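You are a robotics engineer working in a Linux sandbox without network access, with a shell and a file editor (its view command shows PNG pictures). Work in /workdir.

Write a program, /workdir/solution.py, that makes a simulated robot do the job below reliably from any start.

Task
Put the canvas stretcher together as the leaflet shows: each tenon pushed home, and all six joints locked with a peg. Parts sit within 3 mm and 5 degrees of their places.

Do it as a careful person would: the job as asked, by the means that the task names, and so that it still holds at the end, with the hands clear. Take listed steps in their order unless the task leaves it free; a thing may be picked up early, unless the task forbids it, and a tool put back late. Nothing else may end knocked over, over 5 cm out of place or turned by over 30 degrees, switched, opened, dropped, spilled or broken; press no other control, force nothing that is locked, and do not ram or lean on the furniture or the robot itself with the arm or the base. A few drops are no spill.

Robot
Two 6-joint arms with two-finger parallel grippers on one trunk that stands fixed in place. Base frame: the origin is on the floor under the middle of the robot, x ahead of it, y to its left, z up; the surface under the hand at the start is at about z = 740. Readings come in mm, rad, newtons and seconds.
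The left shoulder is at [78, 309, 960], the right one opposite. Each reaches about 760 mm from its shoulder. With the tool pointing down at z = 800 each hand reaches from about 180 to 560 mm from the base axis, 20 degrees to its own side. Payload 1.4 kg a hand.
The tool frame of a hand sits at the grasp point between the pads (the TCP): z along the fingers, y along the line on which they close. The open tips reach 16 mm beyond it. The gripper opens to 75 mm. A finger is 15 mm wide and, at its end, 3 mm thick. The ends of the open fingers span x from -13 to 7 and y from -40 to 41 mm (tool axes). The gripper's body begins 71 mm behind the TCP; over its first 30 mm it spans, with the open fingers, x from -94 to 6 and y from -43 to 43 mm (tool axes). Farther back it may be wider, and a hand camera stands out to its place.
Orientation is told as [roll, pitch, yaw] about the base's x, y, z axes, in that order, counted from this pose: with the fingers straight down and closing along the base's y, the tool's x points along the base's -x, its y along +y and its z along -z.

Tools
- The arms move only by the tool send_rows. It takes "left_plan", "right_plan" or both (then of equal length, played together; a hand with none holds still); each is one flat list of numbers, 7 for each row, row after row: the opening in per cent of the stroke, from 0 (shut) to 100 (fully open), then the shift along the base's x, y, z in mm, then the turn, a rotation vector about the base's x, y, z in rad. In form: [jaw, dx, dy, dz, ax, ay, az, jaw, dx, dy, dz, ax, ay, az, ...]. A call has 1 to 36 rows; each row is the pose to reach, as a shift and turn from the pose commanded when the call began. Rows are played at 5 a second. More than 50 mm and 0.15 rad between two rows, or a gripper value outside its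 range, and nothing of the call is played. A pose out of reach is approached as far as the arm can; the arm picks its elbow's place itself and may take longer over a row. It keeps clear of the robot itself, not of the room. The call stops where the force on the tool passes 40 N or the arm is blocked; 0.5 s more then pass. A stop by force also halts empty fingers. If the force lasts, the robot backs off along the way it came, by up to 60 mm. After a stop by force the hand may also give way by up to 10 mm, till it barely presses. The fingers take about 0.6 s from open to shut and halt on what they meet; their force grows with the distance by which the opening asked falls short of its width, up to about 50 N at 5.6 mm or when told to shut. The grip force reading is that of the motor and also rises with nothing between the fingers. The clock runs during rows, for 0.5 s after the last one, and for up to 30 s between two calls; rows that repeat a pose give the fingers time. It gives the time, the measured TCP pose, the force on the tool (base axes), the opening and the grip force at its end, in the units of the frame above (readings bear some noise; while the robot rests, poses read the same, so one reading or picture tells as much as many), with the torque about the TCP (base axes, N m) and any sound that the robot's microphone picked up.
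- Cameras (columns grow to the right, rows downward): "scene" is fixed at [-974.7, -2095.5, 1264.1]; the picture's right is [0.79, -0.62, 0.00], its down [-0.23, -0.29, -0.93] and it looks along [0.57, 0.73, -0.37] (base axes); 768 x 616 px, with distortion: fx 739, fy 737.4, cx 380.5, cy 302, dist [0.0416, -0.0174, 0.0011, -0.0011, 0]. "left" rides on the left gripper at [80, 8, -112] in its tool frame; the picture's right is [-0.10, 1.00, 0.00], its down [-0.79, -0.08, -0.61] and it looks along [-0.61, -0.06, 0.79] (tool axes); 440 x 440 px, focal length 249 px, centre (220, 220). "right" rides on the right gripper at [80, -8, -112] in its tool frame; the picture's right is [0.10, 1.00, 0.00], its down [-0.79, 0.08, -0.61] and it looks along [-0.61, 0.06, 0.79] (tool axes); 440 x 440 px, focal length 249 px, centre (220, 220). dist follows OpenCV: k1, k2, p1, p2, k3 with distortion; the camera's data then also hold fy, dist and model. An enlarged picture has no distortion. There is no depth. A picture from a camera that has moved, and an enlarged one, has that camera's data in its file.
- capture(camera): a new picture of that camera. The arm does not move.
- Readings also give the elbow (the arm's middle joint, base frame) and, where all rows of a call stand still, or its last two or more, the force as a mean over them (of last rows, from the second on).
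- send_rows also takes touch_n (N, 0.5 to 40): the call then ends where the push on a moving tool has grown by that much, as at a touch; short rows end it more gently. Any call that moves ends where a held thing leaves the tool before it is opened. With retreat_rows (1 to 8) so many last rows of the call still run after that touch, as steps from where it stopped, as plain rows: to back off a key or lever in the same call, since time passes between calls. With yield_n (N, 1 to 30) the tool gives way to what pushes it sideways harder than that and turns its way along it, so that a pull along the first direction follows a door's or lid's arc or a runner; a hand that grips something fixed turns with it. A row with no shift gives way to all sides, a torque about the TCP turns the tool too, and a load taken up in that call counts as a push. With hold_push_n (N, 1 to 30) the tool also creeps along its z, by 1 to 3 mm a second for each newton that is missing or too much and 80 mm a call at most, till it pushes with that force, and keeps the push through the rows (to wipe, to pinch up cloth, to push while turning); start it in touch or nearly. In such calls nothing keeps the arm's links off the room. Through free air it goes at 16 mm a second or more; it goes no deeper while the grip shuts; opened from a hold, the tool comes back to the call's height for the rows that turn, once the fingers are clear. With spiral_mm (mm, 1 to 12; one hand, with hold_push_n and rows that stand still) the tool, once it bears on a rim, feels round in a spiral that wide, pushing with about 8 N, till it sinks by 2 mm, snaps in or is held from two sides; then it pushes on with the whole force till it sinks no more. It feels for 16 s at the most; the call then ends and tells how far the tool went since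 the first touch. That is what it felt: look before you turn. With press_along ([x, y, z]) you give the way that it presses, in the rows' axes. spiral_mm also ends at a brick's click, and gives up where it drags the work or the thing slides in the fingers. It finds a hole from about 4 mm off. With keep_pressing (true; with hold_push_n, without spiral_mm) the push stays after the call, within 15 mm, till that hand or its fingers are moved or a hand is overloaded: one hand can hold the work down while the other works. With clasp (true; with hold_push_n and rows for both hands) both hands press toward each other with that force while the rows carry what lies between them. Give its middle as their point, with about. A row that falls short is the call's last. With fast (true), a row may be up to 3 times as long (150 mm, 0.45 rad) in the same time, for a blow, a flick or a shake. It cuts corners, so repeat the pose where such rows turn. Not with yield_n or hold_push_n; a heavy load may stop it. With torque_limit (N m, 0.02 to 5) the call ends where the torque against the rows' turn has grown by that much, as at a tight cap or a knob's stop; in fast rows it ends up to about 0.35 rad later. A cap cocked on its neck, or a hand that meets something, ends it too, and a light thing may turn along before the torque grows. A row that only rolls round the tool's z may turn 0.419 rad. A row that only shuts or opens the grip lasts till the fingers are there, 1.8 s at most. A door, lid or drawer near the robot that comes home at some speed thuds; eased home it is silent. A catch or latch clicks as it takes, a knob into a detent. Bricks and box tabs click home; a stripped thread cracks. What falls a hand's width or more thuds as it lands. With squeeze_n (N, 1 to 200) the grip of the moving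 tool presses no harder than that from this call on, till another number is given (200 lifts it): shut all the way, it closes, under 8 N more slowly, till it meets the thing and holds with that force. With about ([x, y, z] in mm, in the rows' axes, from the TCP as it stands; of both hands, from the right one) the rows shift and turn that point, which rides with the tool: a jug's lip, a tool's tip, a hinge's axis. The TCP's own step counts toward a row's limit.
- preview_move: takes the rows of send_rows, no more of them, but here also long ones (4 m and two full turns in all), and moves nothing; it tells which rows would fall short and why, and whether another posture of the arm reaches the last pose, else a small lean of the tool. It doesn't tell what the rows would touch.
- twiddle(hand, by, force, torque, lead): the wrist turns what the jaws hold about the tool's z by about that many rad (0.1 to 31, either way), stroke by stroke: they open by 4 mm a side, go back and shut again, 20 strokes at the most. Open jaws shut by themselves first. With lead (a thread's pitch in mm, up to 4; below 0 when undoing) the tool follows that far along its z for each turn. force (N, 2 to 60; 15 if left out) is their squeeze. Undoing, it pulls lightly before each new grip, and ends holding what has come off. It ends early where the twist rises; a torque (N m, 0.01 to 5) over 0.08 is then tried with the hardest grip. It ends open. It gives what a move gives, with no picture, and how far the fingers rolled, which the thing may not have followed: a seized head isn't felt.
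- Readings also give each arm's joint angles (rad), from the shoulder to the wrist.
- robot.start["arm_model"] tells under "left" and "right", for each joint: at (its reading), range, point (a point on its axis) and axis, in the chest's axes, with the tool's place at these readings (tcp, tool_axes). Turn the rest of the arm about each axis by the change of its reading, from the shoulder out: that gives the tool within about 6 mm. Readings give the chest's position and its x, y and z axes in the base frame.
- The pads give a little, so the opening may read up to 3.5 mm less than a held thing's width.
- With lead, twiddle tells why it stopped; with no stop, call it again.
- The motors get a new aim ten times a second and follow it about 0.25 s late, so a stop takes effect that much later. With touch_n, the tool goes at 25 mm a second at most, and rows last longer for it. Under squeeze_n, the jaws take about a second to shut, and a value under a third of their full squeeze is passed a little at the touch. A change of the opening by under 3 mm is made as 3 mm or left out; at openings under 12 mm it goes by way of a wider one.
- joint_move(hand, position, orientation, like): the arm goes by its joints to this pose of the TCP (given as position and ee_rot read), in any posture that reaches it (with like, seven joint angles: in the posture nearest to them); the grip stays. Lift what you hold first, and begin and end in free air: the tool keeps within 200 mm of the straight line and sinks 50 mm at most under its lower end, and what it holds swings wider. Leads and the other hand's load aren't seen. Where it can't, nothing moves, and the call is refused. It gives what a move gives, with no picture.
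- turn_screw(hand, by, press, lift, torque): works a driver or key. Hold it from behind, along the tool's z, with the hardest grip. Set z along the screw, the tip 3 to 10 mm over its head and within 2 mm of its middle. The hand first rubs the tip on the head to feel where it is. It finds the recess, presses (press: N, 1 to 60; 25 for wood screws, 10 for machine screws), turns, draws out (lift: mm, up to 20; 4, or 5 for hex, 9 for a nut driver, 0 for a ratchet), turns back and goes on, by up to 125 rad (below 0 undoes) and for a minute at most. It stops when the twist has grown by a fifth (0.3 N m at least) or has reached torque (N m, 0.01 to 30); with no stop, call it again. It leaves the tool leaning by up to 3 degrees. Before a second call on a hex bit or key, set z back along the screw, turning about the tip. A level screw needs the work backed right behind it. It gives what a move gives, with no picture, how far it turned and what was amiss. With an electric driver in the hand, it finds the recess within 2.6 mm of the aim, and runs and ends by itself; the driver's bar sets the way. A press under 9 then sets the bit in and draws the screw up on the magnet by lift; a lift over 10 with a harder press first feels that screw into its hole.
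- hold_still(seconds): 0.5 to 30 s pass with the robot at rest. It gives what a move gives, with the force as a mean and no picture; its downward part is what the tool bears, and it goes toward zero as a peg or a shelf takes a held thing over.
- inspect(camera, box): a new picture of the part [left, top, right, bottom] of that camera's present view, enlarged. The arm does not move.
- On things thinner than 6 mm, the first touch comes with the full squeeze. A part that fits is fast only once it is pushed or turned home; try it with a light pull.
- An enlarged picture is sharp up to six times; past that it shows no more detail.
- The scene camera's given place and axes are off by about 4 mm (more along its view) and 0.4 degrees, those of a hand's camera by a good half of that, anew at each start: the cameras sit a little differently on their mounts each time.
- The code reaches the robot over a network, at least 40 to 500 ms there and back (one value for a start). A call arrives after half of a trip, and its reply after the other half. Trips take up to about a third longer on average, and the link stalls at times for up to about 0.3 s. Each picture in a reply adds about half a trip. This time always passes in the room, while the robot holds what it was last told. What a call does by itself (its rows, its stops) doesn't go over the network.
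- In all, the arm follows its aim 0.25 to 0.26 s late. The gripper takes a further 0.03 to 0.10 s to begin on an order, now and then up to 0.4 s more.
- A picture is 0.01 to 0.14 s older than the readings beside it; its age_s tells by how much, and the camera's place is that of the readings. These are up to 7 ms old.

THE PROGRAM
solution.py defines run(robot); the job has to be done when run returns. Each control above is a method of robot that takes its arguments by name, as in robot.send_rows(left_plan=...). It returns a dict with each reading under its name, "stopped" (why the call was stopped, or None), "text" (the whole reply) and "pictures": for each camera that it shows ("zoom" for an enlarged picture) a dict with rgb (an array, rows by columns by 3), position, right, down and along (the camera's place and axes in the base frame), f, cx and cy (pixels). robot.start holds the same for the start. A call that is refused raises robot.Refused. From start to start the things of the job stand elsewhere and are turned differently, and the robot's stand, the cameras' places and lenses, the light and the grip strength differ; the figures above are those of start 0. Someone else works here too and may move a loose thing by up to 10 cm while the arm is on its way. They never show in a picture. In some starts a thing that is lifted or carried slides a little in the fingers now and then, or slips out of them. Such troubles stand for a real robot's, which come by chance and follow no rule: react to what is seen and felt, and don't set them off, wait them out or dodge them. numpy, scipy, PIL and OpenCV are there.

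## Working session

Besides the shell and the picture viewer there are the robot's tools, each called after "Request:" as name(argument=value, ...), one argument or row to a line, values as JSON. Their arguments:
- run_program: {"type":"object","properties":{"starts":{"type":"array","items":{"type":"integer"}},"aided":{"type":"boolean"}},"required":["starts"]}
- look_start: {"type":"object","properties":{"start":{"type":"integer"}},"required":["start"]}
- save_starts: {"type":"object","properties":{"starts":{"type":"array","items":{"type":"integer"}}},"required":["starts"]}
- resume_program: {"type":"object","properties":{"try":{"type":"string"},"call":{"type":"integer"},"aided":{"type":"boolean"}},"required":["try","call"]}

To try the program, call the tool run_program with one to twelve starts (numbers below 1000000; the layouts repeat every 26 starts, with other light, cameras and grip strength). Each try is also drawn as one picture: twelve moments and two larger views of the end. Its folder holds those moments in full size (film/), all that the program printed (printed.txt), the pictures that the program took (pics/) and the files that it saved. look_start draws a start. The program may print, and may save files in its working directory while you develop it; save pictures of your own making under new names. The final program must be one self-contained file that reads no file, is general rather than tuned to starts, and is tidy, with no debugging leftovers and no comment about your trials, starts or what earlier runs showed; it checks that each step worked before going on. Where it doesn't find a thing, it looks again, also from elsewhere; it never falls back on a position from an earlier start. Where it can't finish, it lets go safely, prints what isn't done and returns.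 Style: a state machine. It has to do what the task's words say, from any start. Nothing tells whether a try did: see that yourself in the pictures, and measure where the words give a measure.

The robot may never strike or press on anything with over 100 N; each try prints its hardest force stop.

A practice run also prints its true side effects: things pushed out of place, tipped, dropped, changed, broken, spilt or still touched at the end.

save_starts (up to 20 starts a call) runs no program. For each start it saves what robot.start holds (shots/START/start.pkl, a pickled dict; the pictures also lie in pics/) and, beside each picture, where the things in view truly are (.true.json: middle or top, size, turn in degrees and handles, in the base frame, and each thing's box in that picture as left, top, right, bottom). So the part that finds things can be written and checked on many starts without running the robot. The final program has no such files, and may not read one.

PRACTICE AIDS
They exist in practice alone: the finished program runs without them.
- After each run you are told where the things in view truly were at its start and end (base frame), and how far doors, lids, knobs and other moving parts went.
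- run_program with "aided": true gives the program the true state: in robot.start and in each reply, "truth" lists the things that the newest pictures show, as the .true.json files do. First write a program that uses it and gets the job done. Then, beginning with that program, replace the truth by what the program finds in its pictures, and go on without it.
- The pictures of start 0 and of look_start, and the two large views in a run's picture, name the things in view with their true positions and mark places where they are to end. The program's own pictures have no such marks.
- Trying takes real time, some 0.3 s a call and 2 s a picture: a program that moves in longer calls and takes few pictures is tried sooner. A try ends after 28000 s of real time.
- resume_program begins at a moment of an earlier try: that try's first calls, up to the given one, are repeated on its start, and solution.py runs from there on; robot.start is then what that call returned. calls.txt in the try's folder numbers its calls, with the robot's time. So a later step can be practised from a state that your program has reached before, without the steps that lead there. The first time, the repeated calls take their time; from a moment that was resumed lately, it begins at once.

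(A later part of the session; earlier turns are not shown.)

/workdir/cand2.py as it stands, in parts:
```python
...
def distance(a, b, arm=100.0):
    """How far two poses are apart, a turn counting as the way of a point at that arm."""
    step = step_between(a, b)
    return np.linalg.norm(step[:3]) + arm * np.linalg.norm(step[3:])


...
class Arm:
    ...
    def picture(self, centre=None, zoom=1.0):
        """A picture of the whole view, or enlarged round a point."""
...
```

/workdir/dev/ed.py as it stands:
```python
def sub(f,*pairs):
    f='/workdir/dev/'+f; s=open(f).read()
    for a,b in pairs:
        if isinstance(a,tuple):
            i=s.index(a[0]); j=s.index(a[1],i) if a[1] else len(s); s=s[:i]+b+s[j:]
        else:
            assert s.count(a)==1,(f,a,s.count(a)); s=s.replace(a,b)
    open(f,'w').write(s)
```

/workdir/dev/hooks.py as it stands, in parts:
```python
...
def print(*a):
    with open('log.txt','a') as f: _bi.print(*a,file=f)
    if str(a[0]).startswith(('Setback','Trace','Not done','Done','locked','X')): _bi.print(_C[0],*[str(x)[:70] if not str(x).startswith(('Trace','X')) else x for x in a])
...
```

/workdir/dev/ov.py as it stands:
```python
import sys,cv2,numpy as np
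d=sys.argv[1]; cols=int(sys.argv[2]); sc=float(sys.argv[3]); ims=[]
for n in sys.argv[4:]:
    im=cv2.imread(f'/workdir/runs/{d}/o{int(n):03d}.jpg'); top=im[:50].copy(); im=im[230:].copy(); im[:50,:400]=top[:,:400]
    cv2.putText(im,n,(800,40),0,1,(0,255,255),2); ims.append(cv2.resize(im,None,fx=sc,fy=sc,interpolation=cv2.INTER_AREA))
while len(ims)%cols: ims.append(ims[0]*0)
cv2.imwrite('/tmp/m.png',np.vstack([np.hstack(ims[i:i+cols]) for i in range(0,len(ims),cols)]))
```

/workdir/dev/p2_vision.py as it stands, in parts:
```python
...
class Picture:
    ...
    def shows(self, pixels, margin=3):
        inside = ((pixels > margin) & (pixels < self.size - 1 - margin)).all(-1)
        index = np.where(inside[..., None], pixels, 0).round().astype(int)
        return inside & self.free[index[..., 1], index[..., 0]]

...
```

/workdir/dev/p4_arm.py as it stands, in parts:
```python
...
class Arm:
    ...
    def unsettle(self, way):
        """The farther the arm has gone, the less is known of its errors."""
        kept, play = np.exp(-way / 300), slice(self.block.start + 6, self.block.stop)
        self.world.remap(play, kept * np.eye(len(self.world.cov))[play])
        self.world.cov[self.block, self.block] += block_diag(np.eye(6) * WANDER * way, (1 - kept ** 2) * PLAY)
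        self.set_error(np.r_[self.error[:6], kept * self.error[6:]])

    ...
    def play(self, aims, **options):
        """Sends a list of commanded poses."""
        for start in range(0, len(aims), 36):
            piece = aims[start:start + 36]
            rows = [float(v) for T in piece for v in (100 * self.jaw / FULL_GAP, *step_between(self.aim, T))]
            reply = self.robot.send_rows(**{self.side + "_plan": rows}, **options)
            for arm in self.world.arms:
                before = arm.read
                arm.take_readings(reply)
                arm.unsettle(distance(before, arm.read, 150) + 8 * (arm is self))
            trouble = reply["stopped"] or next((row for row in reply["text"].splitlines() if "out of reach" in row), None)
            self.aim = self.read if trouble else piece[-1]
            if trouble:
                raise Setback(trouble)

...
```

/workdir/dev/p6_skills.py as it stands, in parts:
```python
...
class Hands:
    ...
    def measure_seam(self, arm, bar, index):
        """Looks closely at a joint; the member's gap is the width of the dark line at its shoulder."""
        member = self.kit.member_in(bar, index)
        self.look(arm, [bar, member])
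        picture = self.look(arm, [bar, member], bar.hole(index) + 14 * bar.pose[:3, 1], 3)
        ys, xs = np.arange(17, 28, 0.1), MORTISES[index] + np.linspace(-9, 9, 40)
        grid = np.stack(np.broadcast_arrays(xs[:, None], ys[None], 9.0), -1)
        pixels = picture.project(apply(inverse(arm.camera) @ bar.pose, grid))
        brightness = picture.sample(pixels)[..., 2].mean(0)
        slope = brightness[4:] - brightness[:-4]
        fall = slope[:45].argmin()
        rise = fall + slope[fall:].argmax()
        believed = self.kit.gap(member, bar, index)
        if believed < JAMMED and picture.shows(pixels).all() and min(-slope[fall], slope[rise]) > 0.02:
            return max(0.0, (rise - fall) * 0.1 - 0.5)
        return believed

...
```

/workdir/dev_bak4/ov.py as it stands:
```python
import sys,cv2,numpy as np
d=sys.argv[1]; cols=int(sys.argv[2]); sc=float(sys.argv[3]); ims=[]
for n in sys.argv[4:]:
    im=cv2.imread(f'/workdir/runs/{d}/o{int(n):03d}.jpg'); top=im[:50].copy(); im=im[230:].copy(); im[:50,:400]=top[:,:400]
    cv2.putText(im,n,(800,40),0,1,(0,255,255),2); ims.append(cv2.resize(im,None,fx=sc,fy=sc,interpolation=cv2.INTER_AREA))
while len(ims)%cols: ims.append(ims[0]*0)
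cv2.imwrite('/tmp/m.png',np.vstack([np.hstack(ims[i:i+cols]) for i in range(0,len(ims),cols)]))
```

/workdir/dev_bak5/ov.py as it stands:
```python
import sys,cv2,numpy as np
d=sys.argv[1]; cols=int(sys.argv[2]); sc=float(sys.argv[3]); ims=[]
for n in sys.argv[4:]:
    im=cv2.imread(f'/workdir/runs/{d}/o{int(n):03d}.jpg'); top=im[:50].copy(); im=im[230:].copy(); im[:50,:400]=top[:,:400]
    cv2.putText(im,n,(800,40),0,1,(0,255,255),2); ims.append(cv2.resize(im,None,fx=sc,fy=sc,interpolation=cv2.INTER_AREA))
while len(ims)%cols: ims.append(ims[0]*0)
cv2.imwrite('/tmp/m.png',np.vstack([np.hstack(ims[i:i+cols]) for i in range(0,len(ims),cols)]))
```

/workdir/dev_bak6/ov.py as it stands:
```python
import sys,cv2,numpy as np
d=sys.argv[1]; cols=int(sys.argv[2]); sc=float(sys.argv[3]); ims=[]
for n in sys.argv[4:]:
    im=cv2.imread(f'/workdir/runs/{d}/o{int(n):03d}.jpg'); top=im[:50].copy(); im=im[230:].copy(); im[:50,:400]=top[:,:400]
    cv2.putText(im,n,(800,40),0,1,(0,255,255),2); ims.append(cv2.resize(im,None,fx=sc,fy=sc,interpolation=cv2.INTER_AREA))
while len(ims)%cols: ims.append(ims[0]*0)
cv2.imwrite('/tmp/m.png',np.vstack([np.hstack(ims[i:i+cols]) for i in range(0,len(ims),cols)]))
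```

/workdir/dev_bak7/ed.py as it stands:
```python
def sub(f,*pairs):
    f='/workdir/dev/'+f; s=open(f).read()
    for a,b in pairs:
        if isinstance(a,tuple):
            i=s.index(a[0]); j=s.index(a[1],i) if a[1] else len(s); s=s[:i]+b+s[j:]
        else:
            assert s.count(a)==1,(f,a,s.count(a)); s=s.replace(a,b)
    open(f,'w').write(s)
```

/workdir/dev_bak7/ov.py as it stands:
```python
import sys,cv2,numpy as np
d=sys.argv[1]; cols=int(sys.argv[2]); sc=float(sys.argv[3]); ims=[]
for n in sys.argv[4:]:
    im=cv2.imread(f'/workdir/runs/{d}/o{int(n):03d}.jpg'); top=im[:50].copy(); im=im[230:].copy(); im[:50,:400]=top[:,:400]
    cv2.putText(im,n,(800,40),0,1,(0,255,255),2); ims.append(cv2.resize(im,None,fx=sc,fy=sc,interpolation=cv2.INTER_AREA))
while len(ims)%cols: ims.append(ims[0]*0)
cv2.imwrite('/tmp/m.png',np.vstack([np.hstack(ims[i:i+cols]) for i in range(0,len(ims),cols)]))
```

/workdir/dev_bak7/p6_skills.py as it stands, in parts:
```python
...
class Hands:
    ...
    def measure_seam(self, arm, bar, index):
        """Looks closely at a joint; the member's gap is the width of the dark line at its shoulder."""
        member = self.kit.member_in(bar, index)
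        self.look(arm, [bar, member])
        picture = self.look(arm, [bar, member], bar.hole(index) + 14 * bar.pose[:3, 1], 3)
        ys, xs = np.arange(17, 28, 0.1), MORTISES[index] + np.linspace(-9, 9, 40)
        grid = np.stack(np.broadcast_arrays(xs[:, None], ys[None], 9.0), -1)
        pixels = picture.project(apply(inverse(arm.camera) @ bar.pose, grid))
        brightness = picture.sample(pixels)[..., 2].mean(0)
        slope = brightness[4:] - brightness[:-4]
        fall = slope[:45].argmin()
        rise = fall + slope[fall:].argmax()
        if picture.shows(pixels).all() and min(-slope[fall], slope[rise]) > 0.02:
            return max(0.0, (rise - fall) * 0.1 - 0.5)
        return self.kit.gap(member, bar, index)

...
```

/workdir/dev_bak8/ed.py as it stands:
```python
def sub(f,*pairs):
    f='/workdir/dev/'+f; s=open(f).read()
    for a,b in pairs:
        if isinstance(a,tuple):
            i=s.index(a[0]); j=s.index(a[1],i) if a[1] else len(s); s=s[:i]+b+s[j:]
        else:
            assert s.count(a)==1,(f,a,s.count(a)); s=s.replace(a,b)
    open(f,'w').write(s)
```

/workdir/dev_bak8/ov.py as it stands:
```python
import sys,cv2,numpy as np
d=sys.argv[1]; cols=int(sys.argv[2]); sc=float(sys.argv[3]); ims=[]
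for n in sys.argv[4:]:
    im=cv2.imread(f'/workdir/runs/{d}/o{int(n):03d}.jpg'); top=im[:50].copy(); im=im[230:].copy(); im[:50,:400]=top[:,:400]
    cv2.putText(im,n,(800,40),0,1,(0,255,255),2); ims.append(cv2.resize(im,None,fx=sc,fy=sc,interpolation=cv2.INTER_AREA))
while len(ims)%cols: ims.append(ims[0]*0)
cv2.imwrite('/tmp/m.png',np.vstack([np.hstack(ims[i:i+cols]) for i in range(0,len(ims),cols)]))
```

View /tmp/m.png

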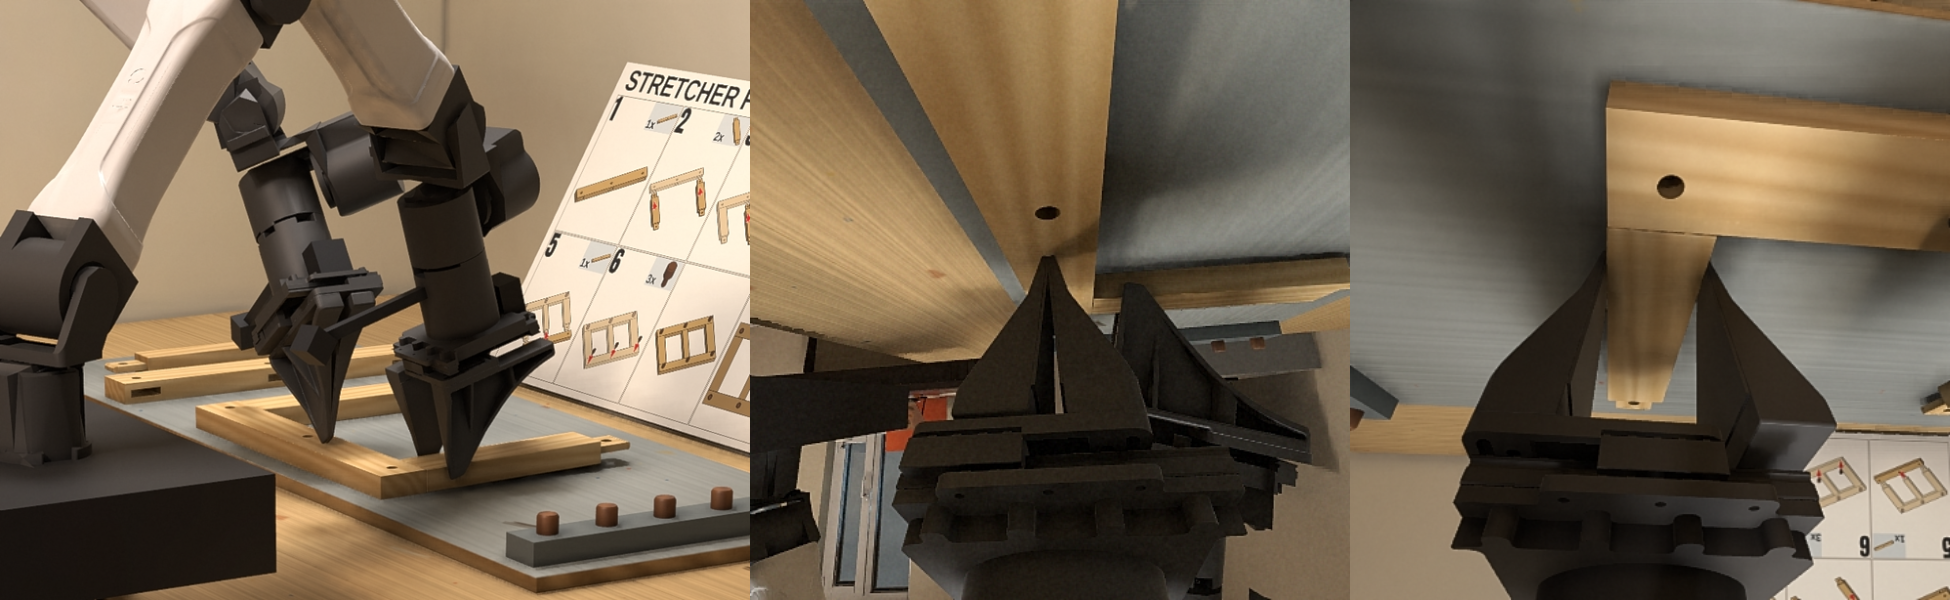

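View /workdir/runs/058_start61844/film.png

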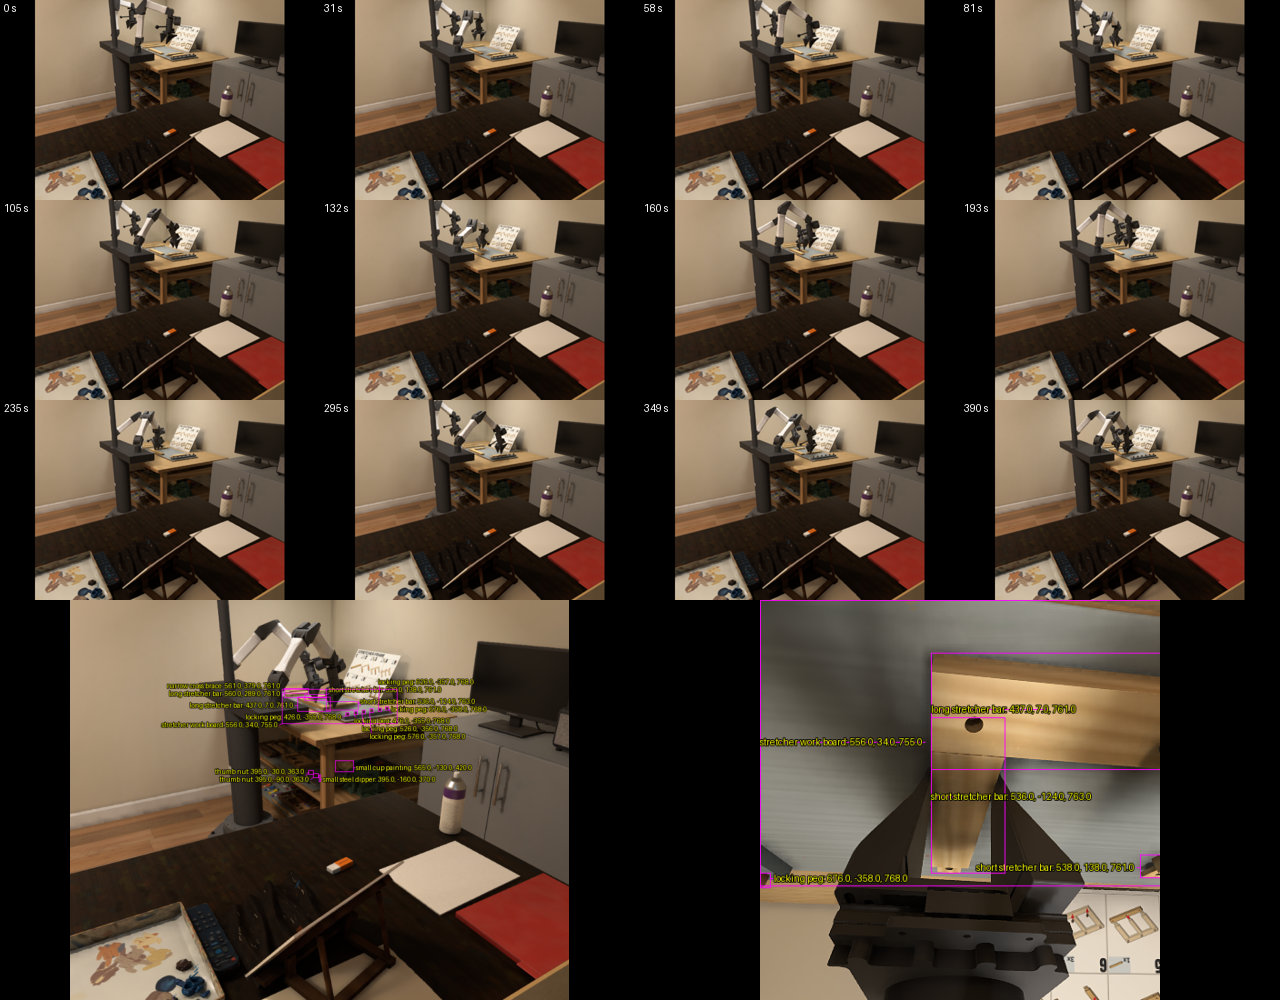

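```bash
cd /workdir && cat > solution.py <<'EOF'
import numpy as np
def show(t,r): print(t,r['stopped'],'L',r['left_position'],r['left_ft_force'],'R',r['right_position'],r['right_ft_force'])
def run(robot):
    show('start',robot.hold_still(seconds=1))
    r=robot.send_rows(right_plan=[v for i in range(1,9) for v in (0,0,0,-3*i,0,0,0)],touch_n=2); show('touch',r)
    show('still',robot.hold_still(seconds=1))
    r=robot.send_rows(right_plan=[v for i in range(1,31) for v in (0,0,0,-5*i,0,0,0)]); show('force',r)
    show('still',robot.hold_still(seconds=1))
EOF
```

```text
(no output)
```

Request:
resume_program(
  try="057_start61844",
  call=167,
)

```text
start 61844: the program ran to its end; ended at 393 s after 5 calls; force stops 1, the hardest at 40 N; side effects: bars board is still touched; bar right is still touched; picture: runs/059_start61844/film.png
truly, at the start (base frame, mm): long stretcher bar middle [441.0, 35.0, 761.0], turned -91.0 degrees; long stretcher bar middle [560.0, 289.0, 761.0], turned 179.0 degrees; short stretcher bar middle [553.0, -191.0, 761.0], turned -91.0 degrees; short stretcher bar middle [552.0, -276.0, 761.0], turned -91.0 degrees; narrow cross brace middle [561.0, 379.0, 761.0], turned -91.0 degrees; locking peg middle [426.0, -355.0, 768.0], turned -91.0 degrees; locking peg middle [476.0, -355.0, 768.0], turned -91.0 degrees; locking peg middle [526.0, -356.0, 768.0], turned -91.0 degrees; locking peg middle [576.0, -357.0, 768.0], turned -91.0 degrees; locking peg middle [626.0, -357.0, 768.0], turned -91.0 degrees; locking peg middle [676.0, -358.0, 768.0], turned -91.0 degrees
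truly, at the end (base frame, mm): long stretcher bar middle [430.0, 6.0, 761.0], turned -92.0 degrees; long stretcher bar middle [560.0, 289.0, 761.0], turned 179.0 degrees; short stretcher bar middle [537.0, 132.0, 761.0], turned 88.0 degrees; short stretcher bar middle [546.0, -124.0, 761.0], turned -90.0 degrees; narrow cross brace middle [561.0, 379.0, 761.0], turned -91.0 degrees; locking peg middle [426.0, -355.0, 768.0], turned -91.0 degrees; locking peg middle [476.0, -355.0, 768.0], turned -91.0 degrees; locking peg middle [526.0, -356.0, 768.0], turned -91.0 degrees; locking peg middle [576.0, -357.0, 768.0], turned -91.0 degrees; locking peg middle [626.0, -357.0, 768.0], turned -91.0 degrees; locking peg middle [676.0, -358.0, 768.0], turned -91.0 degrees; stretcher work board middle [556.0, 34.0, 755.0], turned -91.0 degrees; small cup painting middle [565.0, -130.0, 420.0], turned -90.0 degrees; small steel dipper middle [395.0, -160.0, 370.0], turned -90.0 degrees; stretcher leaflet middle [870.0, 60.0, 873.0], turned -90.0 degrees; thumb nut middle [395.0, -90.0, 363.0], turned -90.0 degrees
start None L [430.9, -15.7, 783.2] [-0.4, 0.6, 15.9] R [489.5, -115.8, 777.1] [2.9, 0.9, 2.6]
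touch stopped in row 1 (right hand): the force on the tool changed by as much as was asked; the commanded pose now lies on the row's line, as far along as the tool got L [434.2, -20.3, 787.5] [0.3, 0.1, 1.0] R [492.4, -116.2, 778.6] [-0.2, -0.2, -0.4]
still None L [434.3, -19.5, 786.9] [0.9, -0.7, 0.5] R [492.3, -116.2, 778.5] [-1.0, 0.4, 0.0]
force stopped in row 21 (right hand): the force on the tool passed its limit at 40 N (the readings are from after the stop); the commanded pose is now the measured one L [434.1, -21.1, 787.9] [0.3, 1.1, 0.0] R [490.0, -117.6, 772.6] [-0.5, -0.4, 3.1]
still None L [434.0, -21.1, 787.8] [0.1, 1.1, -0.5] R [492.2, -116.2, 772.3] [-1.7, -0.6, 4.1]
```

```bash
cd /workdir && python3 - <<'EOF'
import sys; sys.path.insert(0,'dev')
from ed import sub
sub('p4_arm.py',("""                arm.unsettle(distance(before, arm.read, 150) + 8 * (arm is self))
""","""                arm.unsettle(distance(before, arm.read, 150) + 8 * (arm is self))
                if reply["stopped"]:                        # a stop also drops the aim of the arm that held still
                    arm.aim = arm.read
"""))
EOF
grep -n "== call\|seam\|peg height\|Setback" runs/057_start61111/log.txt | sed -E 's/ \| -?0\.0 -?0\.0//g' | cut -c1-170 | sed -n 20,62p
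```

```text
89:== call 131 t 274 choose L1[437.1 0.6 761.0 -88.3] gaps 0.3 - - pegs - - -
90:== call 131 t 274 fit s3[587.0 -126.7 761.0 1.6] L1[437.1 0.6 761.0 -88.3] 2
111:== call 171 t 347 check_seam L1[437.3 2.7 761.0 -88.0] 2
112:  73 R measure_seam<_m<check_seam L1:127/1.00(34/1.0) s3:61/1.00(11/1.0) rel [130.1 100.6 -0.0 89.9] F [1.1 0.3 1. ]
113:  74 R measure_seam<_m<check_seam L1:92/1.00(50/1.0) s3:66/1.00(0/0.0) rel [130.4 100.6 -0.0 89.8] F [1.1 0.3 1. ]
114:     seam 0.1 believed 0.6
115:== call 175 t 356 choose L1[437.2 2.3 761.0 -88.2] gaps -0.5 - 0.6 pegs - - -
116:== call 175 t 356 lay br5[553.3 394.1 761.0 -178.3] [581.1 6.8 761.0 1.8]
117:== call 175 t 356 move br5+0[553.3 394.1 761.0 -178.3] left hold [0.0 0.0 10.5 | 180.0 40.0 -0.0] -> [581.1 6.8 761.0 -178.2]
128:== call 195 t 395 choose L1[436.8 2.7 761.0 -88.2] gaps 0.6 - 0.8 pegs - - -
129:== call 195 t 395 fit br5[580.8 5.5 761.0 -178.3] L1[436.8 2.7 761.0 -88.2] 1
150:== call 235 t 466 check_seam L1[435.3 2.1 761.0 -87.6] 1
151:  101 L measure_seam<_m<check_seam L1:194/0.98(27/1.0) br5:58/0.97(9/1.0) rel [0.5 100.5 0.0 -90.2] F [ 0.  -0.3  2.1]
152:  102 L measure_seam<_m<check_seam L1:102/1.00(30/1.0) br5:65/1.00(0/0.0) rel [0.4 100.5 0.0 -90.2] F [ 0.  -0.3  2.1]
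153:     seam 0.0 believed 0.5
154:== call 239 t 473 choose L1[435.3 2.0 761.0 -87.5] gaps 2.8 0.5 0.3 pegs - - -
155:== call 239 t 473 check_seam L1[435.3 2.0 761.0 -87.5] 2
156:  103 R measure_seam<_m<check_seam L1:114/0.99(31/1.0) s3:61/1.00(11/1.0) rel [130.9 100.7 0.0 89.4] F [1.2 0.7 0.8]
157:  104 R measure_seam<_m<check_seam L1:91/1.00(50/1.0) s3:67/1.00(0/0.0) rel [131.2 100.6 0.0 89.3] F [1.2 0.7 0.8]
158:     seam 0.2 believed 0.6
159:== call 243 t 482 choose L1[435.3 2.0 761.0 -87.5] gaps 2.9 0.5 0.6 pegs - - -
160:== call 243 t 482 check_seam L1[435.3 2.0 761.0 -87.5] 0
161:  105 L measure_seam<_m<check_seam L1:129/0.96(33/0.9) s4:73/1.00(11/1.0) rel [-127.9 103.0 0.0 -90.7] F [-0.2  1.3  0.4]
162:  106 L measure_seam<_m<check_seam L1:111/0.99(50/1.0) s4:81/1.00(0/1.0) rel [-128.4 103.0 0.0 -90.7] F [-0.2  1.3  0.4]
163:     seam 1.0 believed 3.0
164:== call 247 t 490 choose L1[435.4 1.5 761.0 -87.5] gaps 3.0 0.6 0.5 pegs - - -
165:== call 247 t 490 lock L1[435.4 1.5 761.0 -87.5] 2
187:== call 288 t 566 choose L1[434.7 0.9 761.0 -87.9] gaps 2.8 -0.2 1.1 pegs - - 1.2
188:== call 288 t 566 check_peg L1[434.7 0.9 761.0 -87.9] 2
193:     peg height 0.3
194:== call 292 t 575 choose L1[434.0 0.7 761.0 -88.1] gaps 1.7 -0.9 0.8 pegs - - 0.3
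195:== call 292 t 575 lock L1[434.0 0.7 761.0 -88.1] 1
211:== call 321 t 630 choose L1[433.4 0.2 761.0 -88.1] gaps 3.3 0.5 0.7 pegs - 0.2 -0.0
212:== call 321 t 630 check_peg L1[433.4 0.2 761.0 -88.1] 1
215:     peg height -0.9
216:== call 325 t 638 choose L1[433.4 0.6 761.0 -88.1] gaps 3.0 0.4 0.0 pegs - -0.9 0.0
217:== call 325 t 638 lock L1[433.4 0.6 761.0 -88.1] 0
244:Setback: a peg does not go in
245:== call 369 t 719 recover
256:== call 391 t 760 choose L1[432.2 0.1 761.0 -88.4] gaps 2.2 0.0 1.2 pegs - -0.0 -0.0
257:== call 391 t 760 fit s4[530.7 132.9 761.0 -178.0] L1[432.2 0.1 761.0 -88.4] 0
270:== call 420 t 821 check_seam L1[431.3 -0.7 761.0 -87.5] 0
271:  186 L measure_seam<_m<check_seam L1:111/0.98(27/1.0) s4:61/1.00(11/1.0) rel [-129.5 100.0 0.0 -90.2] F [ 0.1 -0.4 -0.1]
```

```bash
cd /workdir && python3 dev/ov.py 057_start61111 2 0.7 104 106 && grep -h "  seam " runs/04[4-9]*/log.txt runs/05*/log.txt | awk '{print $2,$4}' > /tmp/seams.txt; python3 -c "
import numpy as np
a=np.loadtxt('/tmp/seams.txt'); a=a[np.isfinite(a).all(1)]; print(len(a))
d=a[:,1]-a[:,0]
print(np.percentile(d,[1,5,25,50,75,95,99]))
print(sorted([tuple(x) for x in a[(a[:,1]>1.6)|(a[:,0]>1.0)].tolist()],key=lambda x:x[1]))
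"
```

```text
489
[-0.5 -0.1  0.3  0.6  0.8  1.2  1.3]
[(1.4, 1.4), (0.9, 1.7), (1.0, 1.7), (1.0, 1.7), (0.9, 1.7), (1.1, 1.7), (0.9, 1.7), (1.0, 1.7), (1.0, 1.7), (1.0, 1.7), (1.1, 1.7), (1.1, 1.8), (1.0, 1.8), (1.2, 1.8), (1.2, 1.8), (1.0, 1.8), (1.3, 1.9), (1.0, 2.4), (1.8, 2.5), (1.0, 3.0), (1.9, 21.4)]
```

View /tmp/m.png

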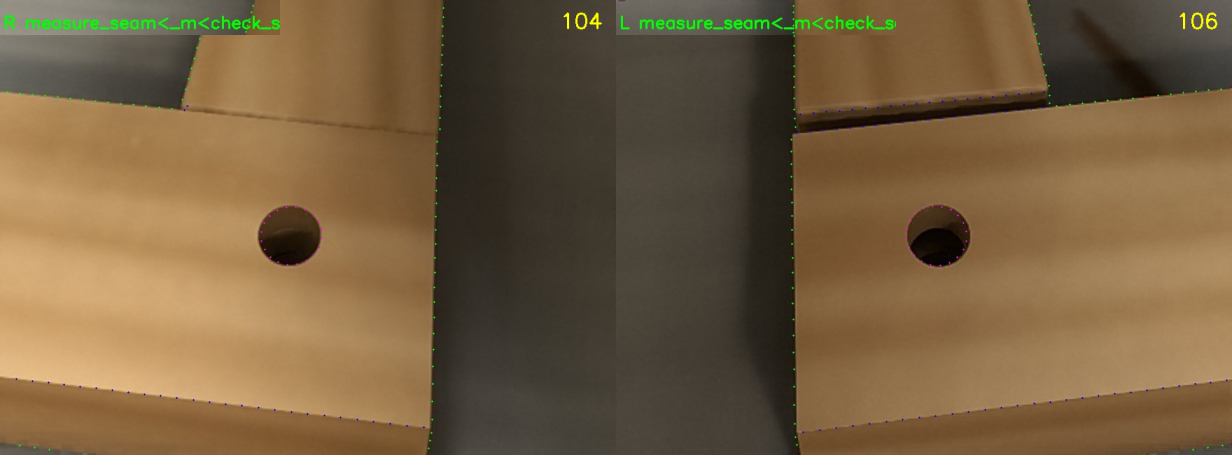

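```bash
cd /workdir && python3 - <<'EOF'
import sys; sys.path.insert(0,'dev')
from ed import sub
sub('p6_skills.py',
('''"""Looks closely at a joint; the member's gap is the width of the dark line at its shoulder."""''',
 '''"""Looks closely at a joint. A narrow gap is told by the dark line at the shoulder, a wide one by the fit."""'''),
('''        if believed < JAMMED and picture.shows(pixels).all() and min(-slope[fall], slope[rise]) > 0.02:
            return max(0.0, (rise - fall) * 0.1 - 0.5)
''','''        if picture.shows(pixels).all() and min(-slope[fall], slope[rise]) > 0.02:
            return max(0.0, (rise - fall) * 0.1 - 0.5, believed - 1)
'''))
EOF
cat dev/p2_vision.py
```

```text
# ---------------------------------------------------------------- the kit

BENCH_TOP = 740.0
BOARD_TOP = BENCH_TOP + 12
BOARD_HALF = np.array([160.0, 430.0])
BAR_Z = BOARD_TOP + 9
BAR_TOP = BOARD_TOP + 18
MORTISES = (-130.0, 0.0, 130.0)     # along a long bar's x; they open toward its y
HOME = 100.0                        # from a long bar's middle line to the middle of a member that is pushed home
TENON = 32.0
SHANK = 17.0
HEAD = 7.9                          # radius
UPRIGHT = pose(turn((0, -np.pi / 2, 0)))        # a peg in a hole

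BENCH, GREY, RACK, WOOD, PEG = range(5)         # what a ray can meet
WARM, BRIGHT, PLAIN, RED, HOLE = range(5)       # how an edge shows

Block = namedtuple("Block", "stuff middle half")


def ring(radius, z, n):
    angle = 2 * np.pi * np.arange(n) / n
    return np.c_[radius * np.cos(angle), radius * np.sin(angle), np.full(n, float(z))]


class Shape:
    """The blocks and holes of a thing, with points along their edges. A bar or a peg lies along its x."""

    slack = 18.0                                # the fingers that go to take it are that much wider open

    def __init__(self, height, blocks, holes=(), bore=4.2, spacing=2.0):
        self.height = height                    # of its origin, where it lies on the board
        self.blocks = [Block(stuff, np.array(middle, float), np.array(half, float)) for stuff, middle, half in blocks]
        self.holes = np.array(holes, float).reshape(-1, 3)
        points, runs, faces = [], [], []        # faces: the outward signs of the faces that meet at a point
        for (_, middle, half), a in product(self.blocks, range(3)):
            n = max(2, round(2 * half[a] / spacing))
            for signs in product((-1.0, 1.0), repeat=2):
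                faces.append(np.tile(np.insert(signs, a, 0), (n, 1)))
                points.append(middle + (faces[-1] + np.outer((2 * np.arange(n) + 1) / n - 1, np.eye(3)[a])) * half)
                runs.append(np.tile(np.eye(3)[a] * 2 * half[a] / n, (n, 1)))
        straight = sum(map(len, points))
        for middle in self.holes:
            faces.append(np.tile(UP, (20, 1)))
            points.append(middle + ring(bore, 0, 20))
            runs.append(np.cross(UP * np.pi / 10, ring(bore, 0, 20)))
        self.points, self.runs, self.faces = np.vstack(points), np.vstack(runs), np.vstack(faces)
        self.on_hole = np.arange(len(self.points)) >= straight
        self.size = np.ptp(self.points, axis=0)

    def outline(self, picture, T):
        """Edge points, the stretch of edge that each stands for, and which lie on holes."""
        return self.points, self.runs, self.on_hole

    def holds(self, points, margin):
        return np.any([(np.abs(points - middle) < half + margin).all(-1) for _, middle, half in self.blocks], axis=0)


class PegShape(Shape):
    """A round head on a round shank; the origin lies under the head."""

    slack = 12.0
    HULLS = [apply(inverse(UPRIGHT), np.vstack(rings)) for rings in (
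        (ring(HEAD, 0.5, 32), ring(HEAD, 12.3, 32), ring(6.8, 14.1, 32)),
        (ring(3.8, 0, 24), ring(3.8, 2.2 - SHANK, 24), ring(2.1, -SHANK, 24)))]

    def outline(self, picture, T):
        points, runs = [], []
        for hull in self.HULLS:
            corners = hull[cv2.convexHull(picture.project(apply(T, hull)).astype(np.float32), returnPoints=False).ravel()]
            for a, b in zip(corners, np.roll(corners, -1, 0)):
                n = max(1, int(np.linalg.norm(b - a) / 1.2))
                points += [a + (b - a) * (i + 0.5) / n for i in range(n)]
                runs += [(b - a) / n] * n
        return np.array(points), np.array(runs), np.zeros(len(points), bool)


def member_shape(half_width, half_tenon):
    tenons = [(WOOD, (x, 0, 0), (14.9, half_tenon, 3)) for x in (-94.9, 94.9)]
    tips = [(WOOD, (x, 0, 0), (1, half_tenon - 1, 1.7)) for x in (-110.8, 110.8)]
    return Shape(BAR_Z, [(WOOD, (0, 0, 0), (80, half_width, 9))] + tenons + tips, [(-97.9, 0, 3), (97.9, 0, 3)], 4.55)


SHAPES = {
    "board": Shape(BOARD_TOP, [(GREY, (0, 0, -6), (*BOARD_HALF, 6)), (RACK, (0, -390, 9), (149, 18, 9))],
                   [(x, -390, 18) for x in range(-125, 126, 50)], spacing=3.5),
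    "long bar": Shape(BAR_Z, [(WOOD, (0, 0, 0), (149.9, 20.05, 9))], [(x, 2, 9) for x in MORTISES]),
    "short bar": member_shape(20, 14),
    "brace": member_shape(14.1, 10),
    "peg": PegShape(BOARD_TOP + HEAD, [(PEG, (7, 0, 0), (7, HEAD, HEAD)), (PEG, (-8, 0, 0), (8, 3.8, 3.8))]),
}

# ---------------------------------------------------------------- pictures

MOUNTS = {"left": pose(turn(np.radians([-28.47, -31.33, 91.76])), (79.5, 7.9, -112.0)),
          "right": pose(turn(np.radians([-30.6, -27.7, 81.1])), (79.6, -7.8, -111.7))}
FINGER = np.array([(5.5, 1, 16), (-7, -0.5, 12), (-60, 0, -40), (0, 9, -7), (3, 26, -48), (6, 25, -70),
                   (-60, 20, -70)], float)
HAND_BODY = np.array(list(product((-94, 6), (-50, 50), (-240, -68))), float)
CAMERA_BOX = np.array(list(product((-19, 19), (-19, 19), (-32, 2))), float)


def finger_hulls(gap):
    return [(FINGER + [0, gap / 2, 0]) * [1, sign, 1] for sign in (-1, 1)]


def unclipped(rgb):
    """Gives overexposed wood, whose red and green are cut off, its colour back."""
    rgb = rgb.astype(np.float32)
    green, blue = rgb[..., 1:2], rgb[..., 2:]
    wood = np.minimum(blue + 3.5 * (rgb - blue), blue * np.float32([1.7, 1.4, 1]))
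    return rgb + ((green - 242) / 10).clip(0, 1) * (wood - rgb).clip(0)


class Picture:
    def __init__(self, data, plain_f, hidden):
        """The hand's own body and the convex pieces in hidden (camera frame) are masked."""
        self.rgb, self.f = data["rgb"], data["f"]
        self.centre = np.array([data["cx"], data["cy"]]) - 0.5
        self.zoom = self.f / plain_f
        self.size = np.array(self.rgb.shape[1::-1])
        soft = cv2.GaussianBlur(unclipped(self.rgb), (0, 0), 0.7)
        logs = np.log(soft + 14)
        # warmth, redness, brightness, and warmth as a plain difference
        self.channels = np.dstack([logs[..., 0] - logs[..., 2], logs[..., 0] - logs[..., 1],
                                   np.log(soft @ np.float32([0.3, 0.5, 0.2]) + 30), (soft[..., 0] - soft[..., 2]) / 255])
        self.glare = np.percentile(self.channels[..., 2], 99) - 0.2     # wood brighter than this may have lost its colour
        mask = np.ones(self.rgb.shape[:2], np.uint8)
        mask[max(0, int(self.centre[1] + 0.31 * self.f)):] = 0
        for hull in hidden:
            front, behind = hull[hull[:, 2] > 10], hull[hull[:, 2] <= 10]
            cuts = [a + (b - a) * (a[2] - 10) / (a[2] - b[2]) for a, b in product(front, behind)]
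            if len(front):
                pixels = self.project(np.vstack([front, *cuts])).clip(-2e4, 2e4)
                cv2.fillConvexPoly(mask, cv2.convexHull(pixels.astype(np.int32)), 0)
        self.free = cv2.distanceTransform(mask, cv2.DIST_L2, 3) > 2 + 2.5 * self.zoom

    def project(self, points):
        return points[..., :2] / np.maximum(points[..., 2:], 1e-3) * self.f + self.centre

    def rays(self, pixels):
        return np.c_[(pixels - self.centre) / self.f, np.ones(len(pixels))]

    def shows(self, pixels, margin=3):
        inside = ((pixels > margin) & (pixels < self.size - 1 - margin)).all(-1)
        index = np.where(inside[..., None], pixels, 0).round().astype(int)
        return inside & self.free[index[..., 1], index[..., 0]]

    def sample(self, pixels):
        return cv2.remap(self.channels, pixels.clip(-10, 1e4).astype(np.float32), None, cv2.INTER_LINEAR,
                         borderMode=cv2.BORDER_REPLICATE)

    def red_spots(self):
        """The pixels at which something has the colour of a peg, the clearest first."""
        red = self.channels[..., 1] - 0.4 * self.channels[..., 0]
        red = (cv2.GaussianBlur(red, (0, 0), 2.5) - cv2.GaussianBlur(red, (0, 0), 20)) * self.free
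        rows, columns = np.nonzero((red > 0.035) & (red == cv2.dilate(red, np.ones((15, 15)))))
        return np.c_[columns, rows][np.argsort(-red[rows, columns])]


def cast(items, rays):
    """For each ray: depth, index and stuff of the first item (shape, pose) it meets, and whether on a top face."""
    depth, who = np.full(len(rays), 1e5), np.full(len(rays), -1)
    stuff, top = np.full(len(rays), BENCH), np.zeros(len(rays), bool)
    for index, (shape, T) in enumerate(items):
        d, o = rays @ T[:3, :3], inverse(T)[:3, 3]
        d = np.where(np.abs(d) < 1e-9, 1e-9, d).T
        for block in shape.blocks:
            t1, t2 = (block.middle - block.half - o)[:, None] / d, (block.middle + block.half - o)[:, None] / d
            near, far = np.minimum(t1, t2), np.maximum(t1, t2)
            if block.stuff == PEG:
                a = d[1] ** 2 + d[2] ** 2
                b = o[1:] @ d[1:] / a
                root = np.sqrt(np.maximum(b * b - (o[1:] @ o[1:] - block.half[1] ** 2) / a, 0))
                near[1:], far[1:] = -b - root, -b + root
            enter = near.max(0)
            hit = (enter < far.min(0)) & (enter > 0) & (enter < depth)
            depth[hit], who[hit], top[hit], stuff[hit] = enter[hit], index, (near[2] == enter)[hit], block.stuff
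    return depth, who, np.where((stuff == GREY) & ~top, BENCH, stuff), top     # the board's sides are wooden


class Edges:
    """The edge points of the used items (shape, pose in the camera) that a picture should show, and where it does."""

    def __init__(self, picture, items, reach, used):
        columns = []
        for index, (shape, T) in enumerate(items):
            points, runs, on_hole = shape.outline(picture, T)
            seen = apply(T, points)
            keep = (seen[:, 2] > 20) & picture.shows(picture.project(seen)) & used[index]
            columns.append([a[keep] for a in (np.full(len(seen), index), points, seen, runs @ T[:3, :3].T, on_hole,
                                              on_hole | (runs[:, 0] == 0))])
        owner, points, seen, runs, on_hole, across = (np.concatenate(column) for column in zip(*columns))
        pixels = picture.project(seen)
        along = picture.project(seen + runs / 2) - picture.project(seen - runs / 2)
        length = np.linalg.norm(along, axis=1) + 1e-9
        normal = along[:, ::-1] * [-1, 1] / length[:, None]
        aside = normal * np.maximum(1.2, 0.7 * picture.f / seen[:, 2:])
        depth = cast(items, picture.rays(pixels))[0]
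        _, who1, stuff1, top1 = cast(items, picture.rays(pixels + aside))
        _, who2, stuff2, top2 = cast(items, picture.rays(pixels - aside))
        on_peg = np.array([isinstance(shape, PegShape) for shape, _ in items])[owner]
        grey1, grey2 = np.isin(stuff1, (GREY, RACK)), np.isin(stuff2, (GREY, RACK))
        peg1, peg2, wood1, wood2 = stuff1 == PEG, stuff2 == PEG, stuff1 == WOOD, stuff2 == WOOD
        grazing = -seen @ items[0][1][:3, 2] < 0.35 * np.linalg.norm(seen, axis=1)
        before_leaflet = grazing & (points[:, 0] > BOARD_HALF[0] - 1) & (grey1 != grey2)
        sort, flip, weight = np.full(len(owner), -1), np.zeros(len(owner), bool), np.minimum(1, length / 5)
        for case, name, flipped, share in (
                (grey1 != grey2, WARM, grey1, np.where((wood1 & ~top1) | (wood2 & ~top2), 0.15, 1)),
                (wood1 & wood2 & (top1 != top2) & (np.where(top1, who1, who2) == owner) & (points[:, 2] > 8),
                 BRIGHT, top2, 1),
                (grey1 & grey2 & ((stuff1 != stuff2) | (top1 != top2)) & (points[:, 2] > 1), PLAIN, False, 0.3),
                (before_leaflet, PLAIN, False, 0.3),
                ((peg1 != peg2) & ~grey1 & ~grey2, RED, peg2, 1),
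                (on_hole & (who1 == who2) & top1 & top2, HOLE, False, 1.5)):
            sort, flip = np.where(case, name, sort), np.where(case, flipped, flip)
            weight = np.where(case, weight * share, weight)
        keep = ((sort >= 0) & (depth > seen[:, 2] - np.where(on_peg, 3, 0.5)) & ((who1 == owner) | (who2 == owner))
                & (on_peg | ~(peg1 | peg2)) & (on_hole == (sort == HOLE)))
        across &= sort != BRIGHT
        self.owner, self.points, self.sort, self.weight, self.across, self.pixels, self.normal = (
            a[keep] for a in (owner, points, sort, weight, across, pixels, np.where(flip[:, None], -normal, normal)))
        self.found, self.miss = np.zeros(keep.sum(), bool), np.zeros(keep.sum())
        if keep.any():
            self.match(picture, reach)

    def match(self, picture, reach):
        """Moves each point along its normal onto the nearest strong edge of its sort."""
        step = max(0.5, reach / 24)
        span = max(1 if step > 0.9 else 2, round(picture.zoom ** 0.5 / step))
        count = int(np.ceil(reach / step)) + 2 * span
        offsets = np.arange(-count, count + 1) * step
        trace = self.pixels[:, None] + offsets[:, None] * self.normal[:, None]
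        side = self.normal[:, None, ::-1] * [1, -1]
        values = (picture.sample(trace) + picture.sample(trace + side) + picture.sample(trace - side)) / 3
        near, far = values[:, 3 * span:-span] - values[:, span:-3 * span], values[:, 4 * span:] - values[:, :-4 * span]
        glaring = ((values[:, 4 * span:, 2] - picture.glare) / 0.08).clip(0, 1) * (1 + 2 * far[..., 0]).clip(0, 1)
        warm = np.maximum((far[..., 0] / 0.25).clip(0, 1) * (near[..., 0] + 3 * near[..., 3]) / 2, glaring * near[..., 2])
        red = (far[..., 1] / 0.1).clip(0, 1) * (2 * near[..., 1] - near[..., 2])
        score = np.select([self.sort[:, None] == sort for sort in (WARM, RED, PLAIN)],
                          [warm, red, 1.5 * np.abs(near[..., 2])], near[..., 2])
        score = score.clip(0) * picture.shows(trace[:, 2 * span:-2 * span], 1)
        offsets, before, here, after = offsets[2 * span + 1:-2 * span - 1], score[:, :-2], score[:, 1:-1], score[:, 2:]
        peak = (here >= before) & (here > after) & (here > 0.06)
        best = np.arange(len(here)), (np.sqrt(here) * peak * np.exp(-0.5 * (offsets / reach) ** 2)).argmax(1)
        bend = np.minimum(before[best] - 2 * here[best] + after[best], -1e-9)
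        self.found = peak[best]
        self.miss = (offsets[best[1]] + step * 0.5 * (before[best] - after[best]) / bend) * self.found
        self.pixels = self.pixels + self.miss[:, None] * self.normal


class TopView:
    """A picture laid onto a level plane over the bench, to search it for footprints."""

    CELL = 3.0
    XS, YS = np.arange(180, 860, CELL), np.arange(-640, 700, CELL)

    def __init__(self, picture, camera, height, items):
        pixels = picture.project(apply(inverse(camera), self.grid(height)))
        self.shown, self.warmth = picture.shows(pixels), picture.sample(pixels)[..., 0]
        self.on_board = np.zeros_like(self.shown)
        self.on_board[self.shown] = cast(items, picture.rays(pixels[self.shown]))[2] == GREY

    @classmethod
    def grid(cls, height):
        return np.stack(np.broadcast_arrays(cls.XS[:, None], cls.YS[None], height), -1)

    def grey(self):
        """1 where the grey of the board shows, -1 where wood does, else 0."""
        low, high = np.percentile(self.warmth[self.shown], (8, 85))
        return np.where(self.warmth < (low + high) / 2, 1.0, -1.0) * self.shown

    def wood(self):
        """1 where wood shows on the board that no known part accounts for, -1 where the board is bare, else 0."""
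        if not self.on_board.any():
            return np.zeros(self.shown.shape)
        return np.where(self.warmth > np.percentile(self.warmth[self.on_board], 30) + 0.25, 1.0, -1.0) * self.on_board

    def best_places(self, evidence, footprint, yaws):
        """Where a footprint (rectangles given by their corners) covers most evidence and has least round it."""
        half = int(np.linalg.norm(footprint[..., :2], axis=-1).max() / self.CELL) + 9
        found = []
        for yaw in yaws:
            inside = np.zeros((2 * half + 1, 2 * half + 1), np.uint8)
            for corners in apply(flat(yaw=yaw), footprint):
                cv2.fillConvexPoly(inside, (corners[:, 1::-1] / self.CELL + half).round().astype(np.int32), 1)
            gap = cv2.distanceTransform(1 - inside, cv2.DIST_L2, 3) * self.CELL
            score = cv2.filter2D(evidence.astype(np.float32), -1, np.float32(inside - 1.0 * ((gap > 6) & (gap < 22))),
                                 borderType=cv2.BORDER_CONSTANT) / inside.sum()
            for _ in range(2):
                i, j = np.unravel_index(score.argmax(), score.shape)
                found.append((score[i, j], flat(self.XS[i], self.YS[j], 0, yaw)))
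                cv2.circle(score, (int(j), int(i)), 15, -1, -1)
        places = []
        for score, T in sorted(found, key=lambda item: -item[0]):
            if score > 0.15 and all(distance(T, other) > 40 for other in places):
                places.append(T)
        return places[:3]


class Relief:
    """How high the bench and the parts on it are, place by place."""

    def __init__(self, parts):
        into_eye = inverse(pose(TOOL_DOWN, (550, 0, 2e4)))
        grid = apply(into_eye, TopView.grid(BAR_Z))
        depth = cast([(part.shape, into_eye @ part.pose) for part in parts], (grid / grid[..., 2:]).reshape(-1, 3))[0]
        self.heights = cv2.erode(np.maximum(2e4 - depth, BENCH_TOP).reshape(grid.shape[:2]), np.ones((3, 3)))

    def under(self, points):
        cells = ((points[..., :2] - (TopView.XS[0], TopView.YS[0])) / TopView.CELL).round().astype(int)
        return self.heights[cells[..., 0].clip(0, len(TopView.XS) - 1), cells[..., 1].clip(0, len(TopView.YS) - 1)]


class StrayEdges:
    """The edges in a picture that no known part accounts for, each as a complex number of twice its direction."""

    def __init__(self, picture, camera, explained):
        self.picture, self.camera = picture, camera
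        down, right = np.gradient(picture.channels[..., [0, 2]], axis=(0, 1))
        square, free = ((down - 1j * right) ** 2).sum(-1), picture.free.astype(np.uint8)
        for pixel in explained.round().astype(int):
            cv2.circle(free, tuple(pixel), 2, 0, -1)
        self.field = square / (np.abs(square) + 0.04 ** 2) * free

    def support(self, points, runs, blur):
        """How well the picture shows edges that run so at these points, from -1 to 1."""
        start, end = (self.picture.project(apply(inverse(self.camera), p)) for p in (points, points + runs))
        field = np.pad(gaussian_filter(self.field, blur), 1)
        u, v = np.moveaxis((start + 1).round().clip(0, len(field) - 1).astype(int), -1, 0)
        square = ((end - start) @ (1, 1j)) ** 2
        return (field[v, u] * square.conj()).real / (np.abs(square) + 1e-9)
```

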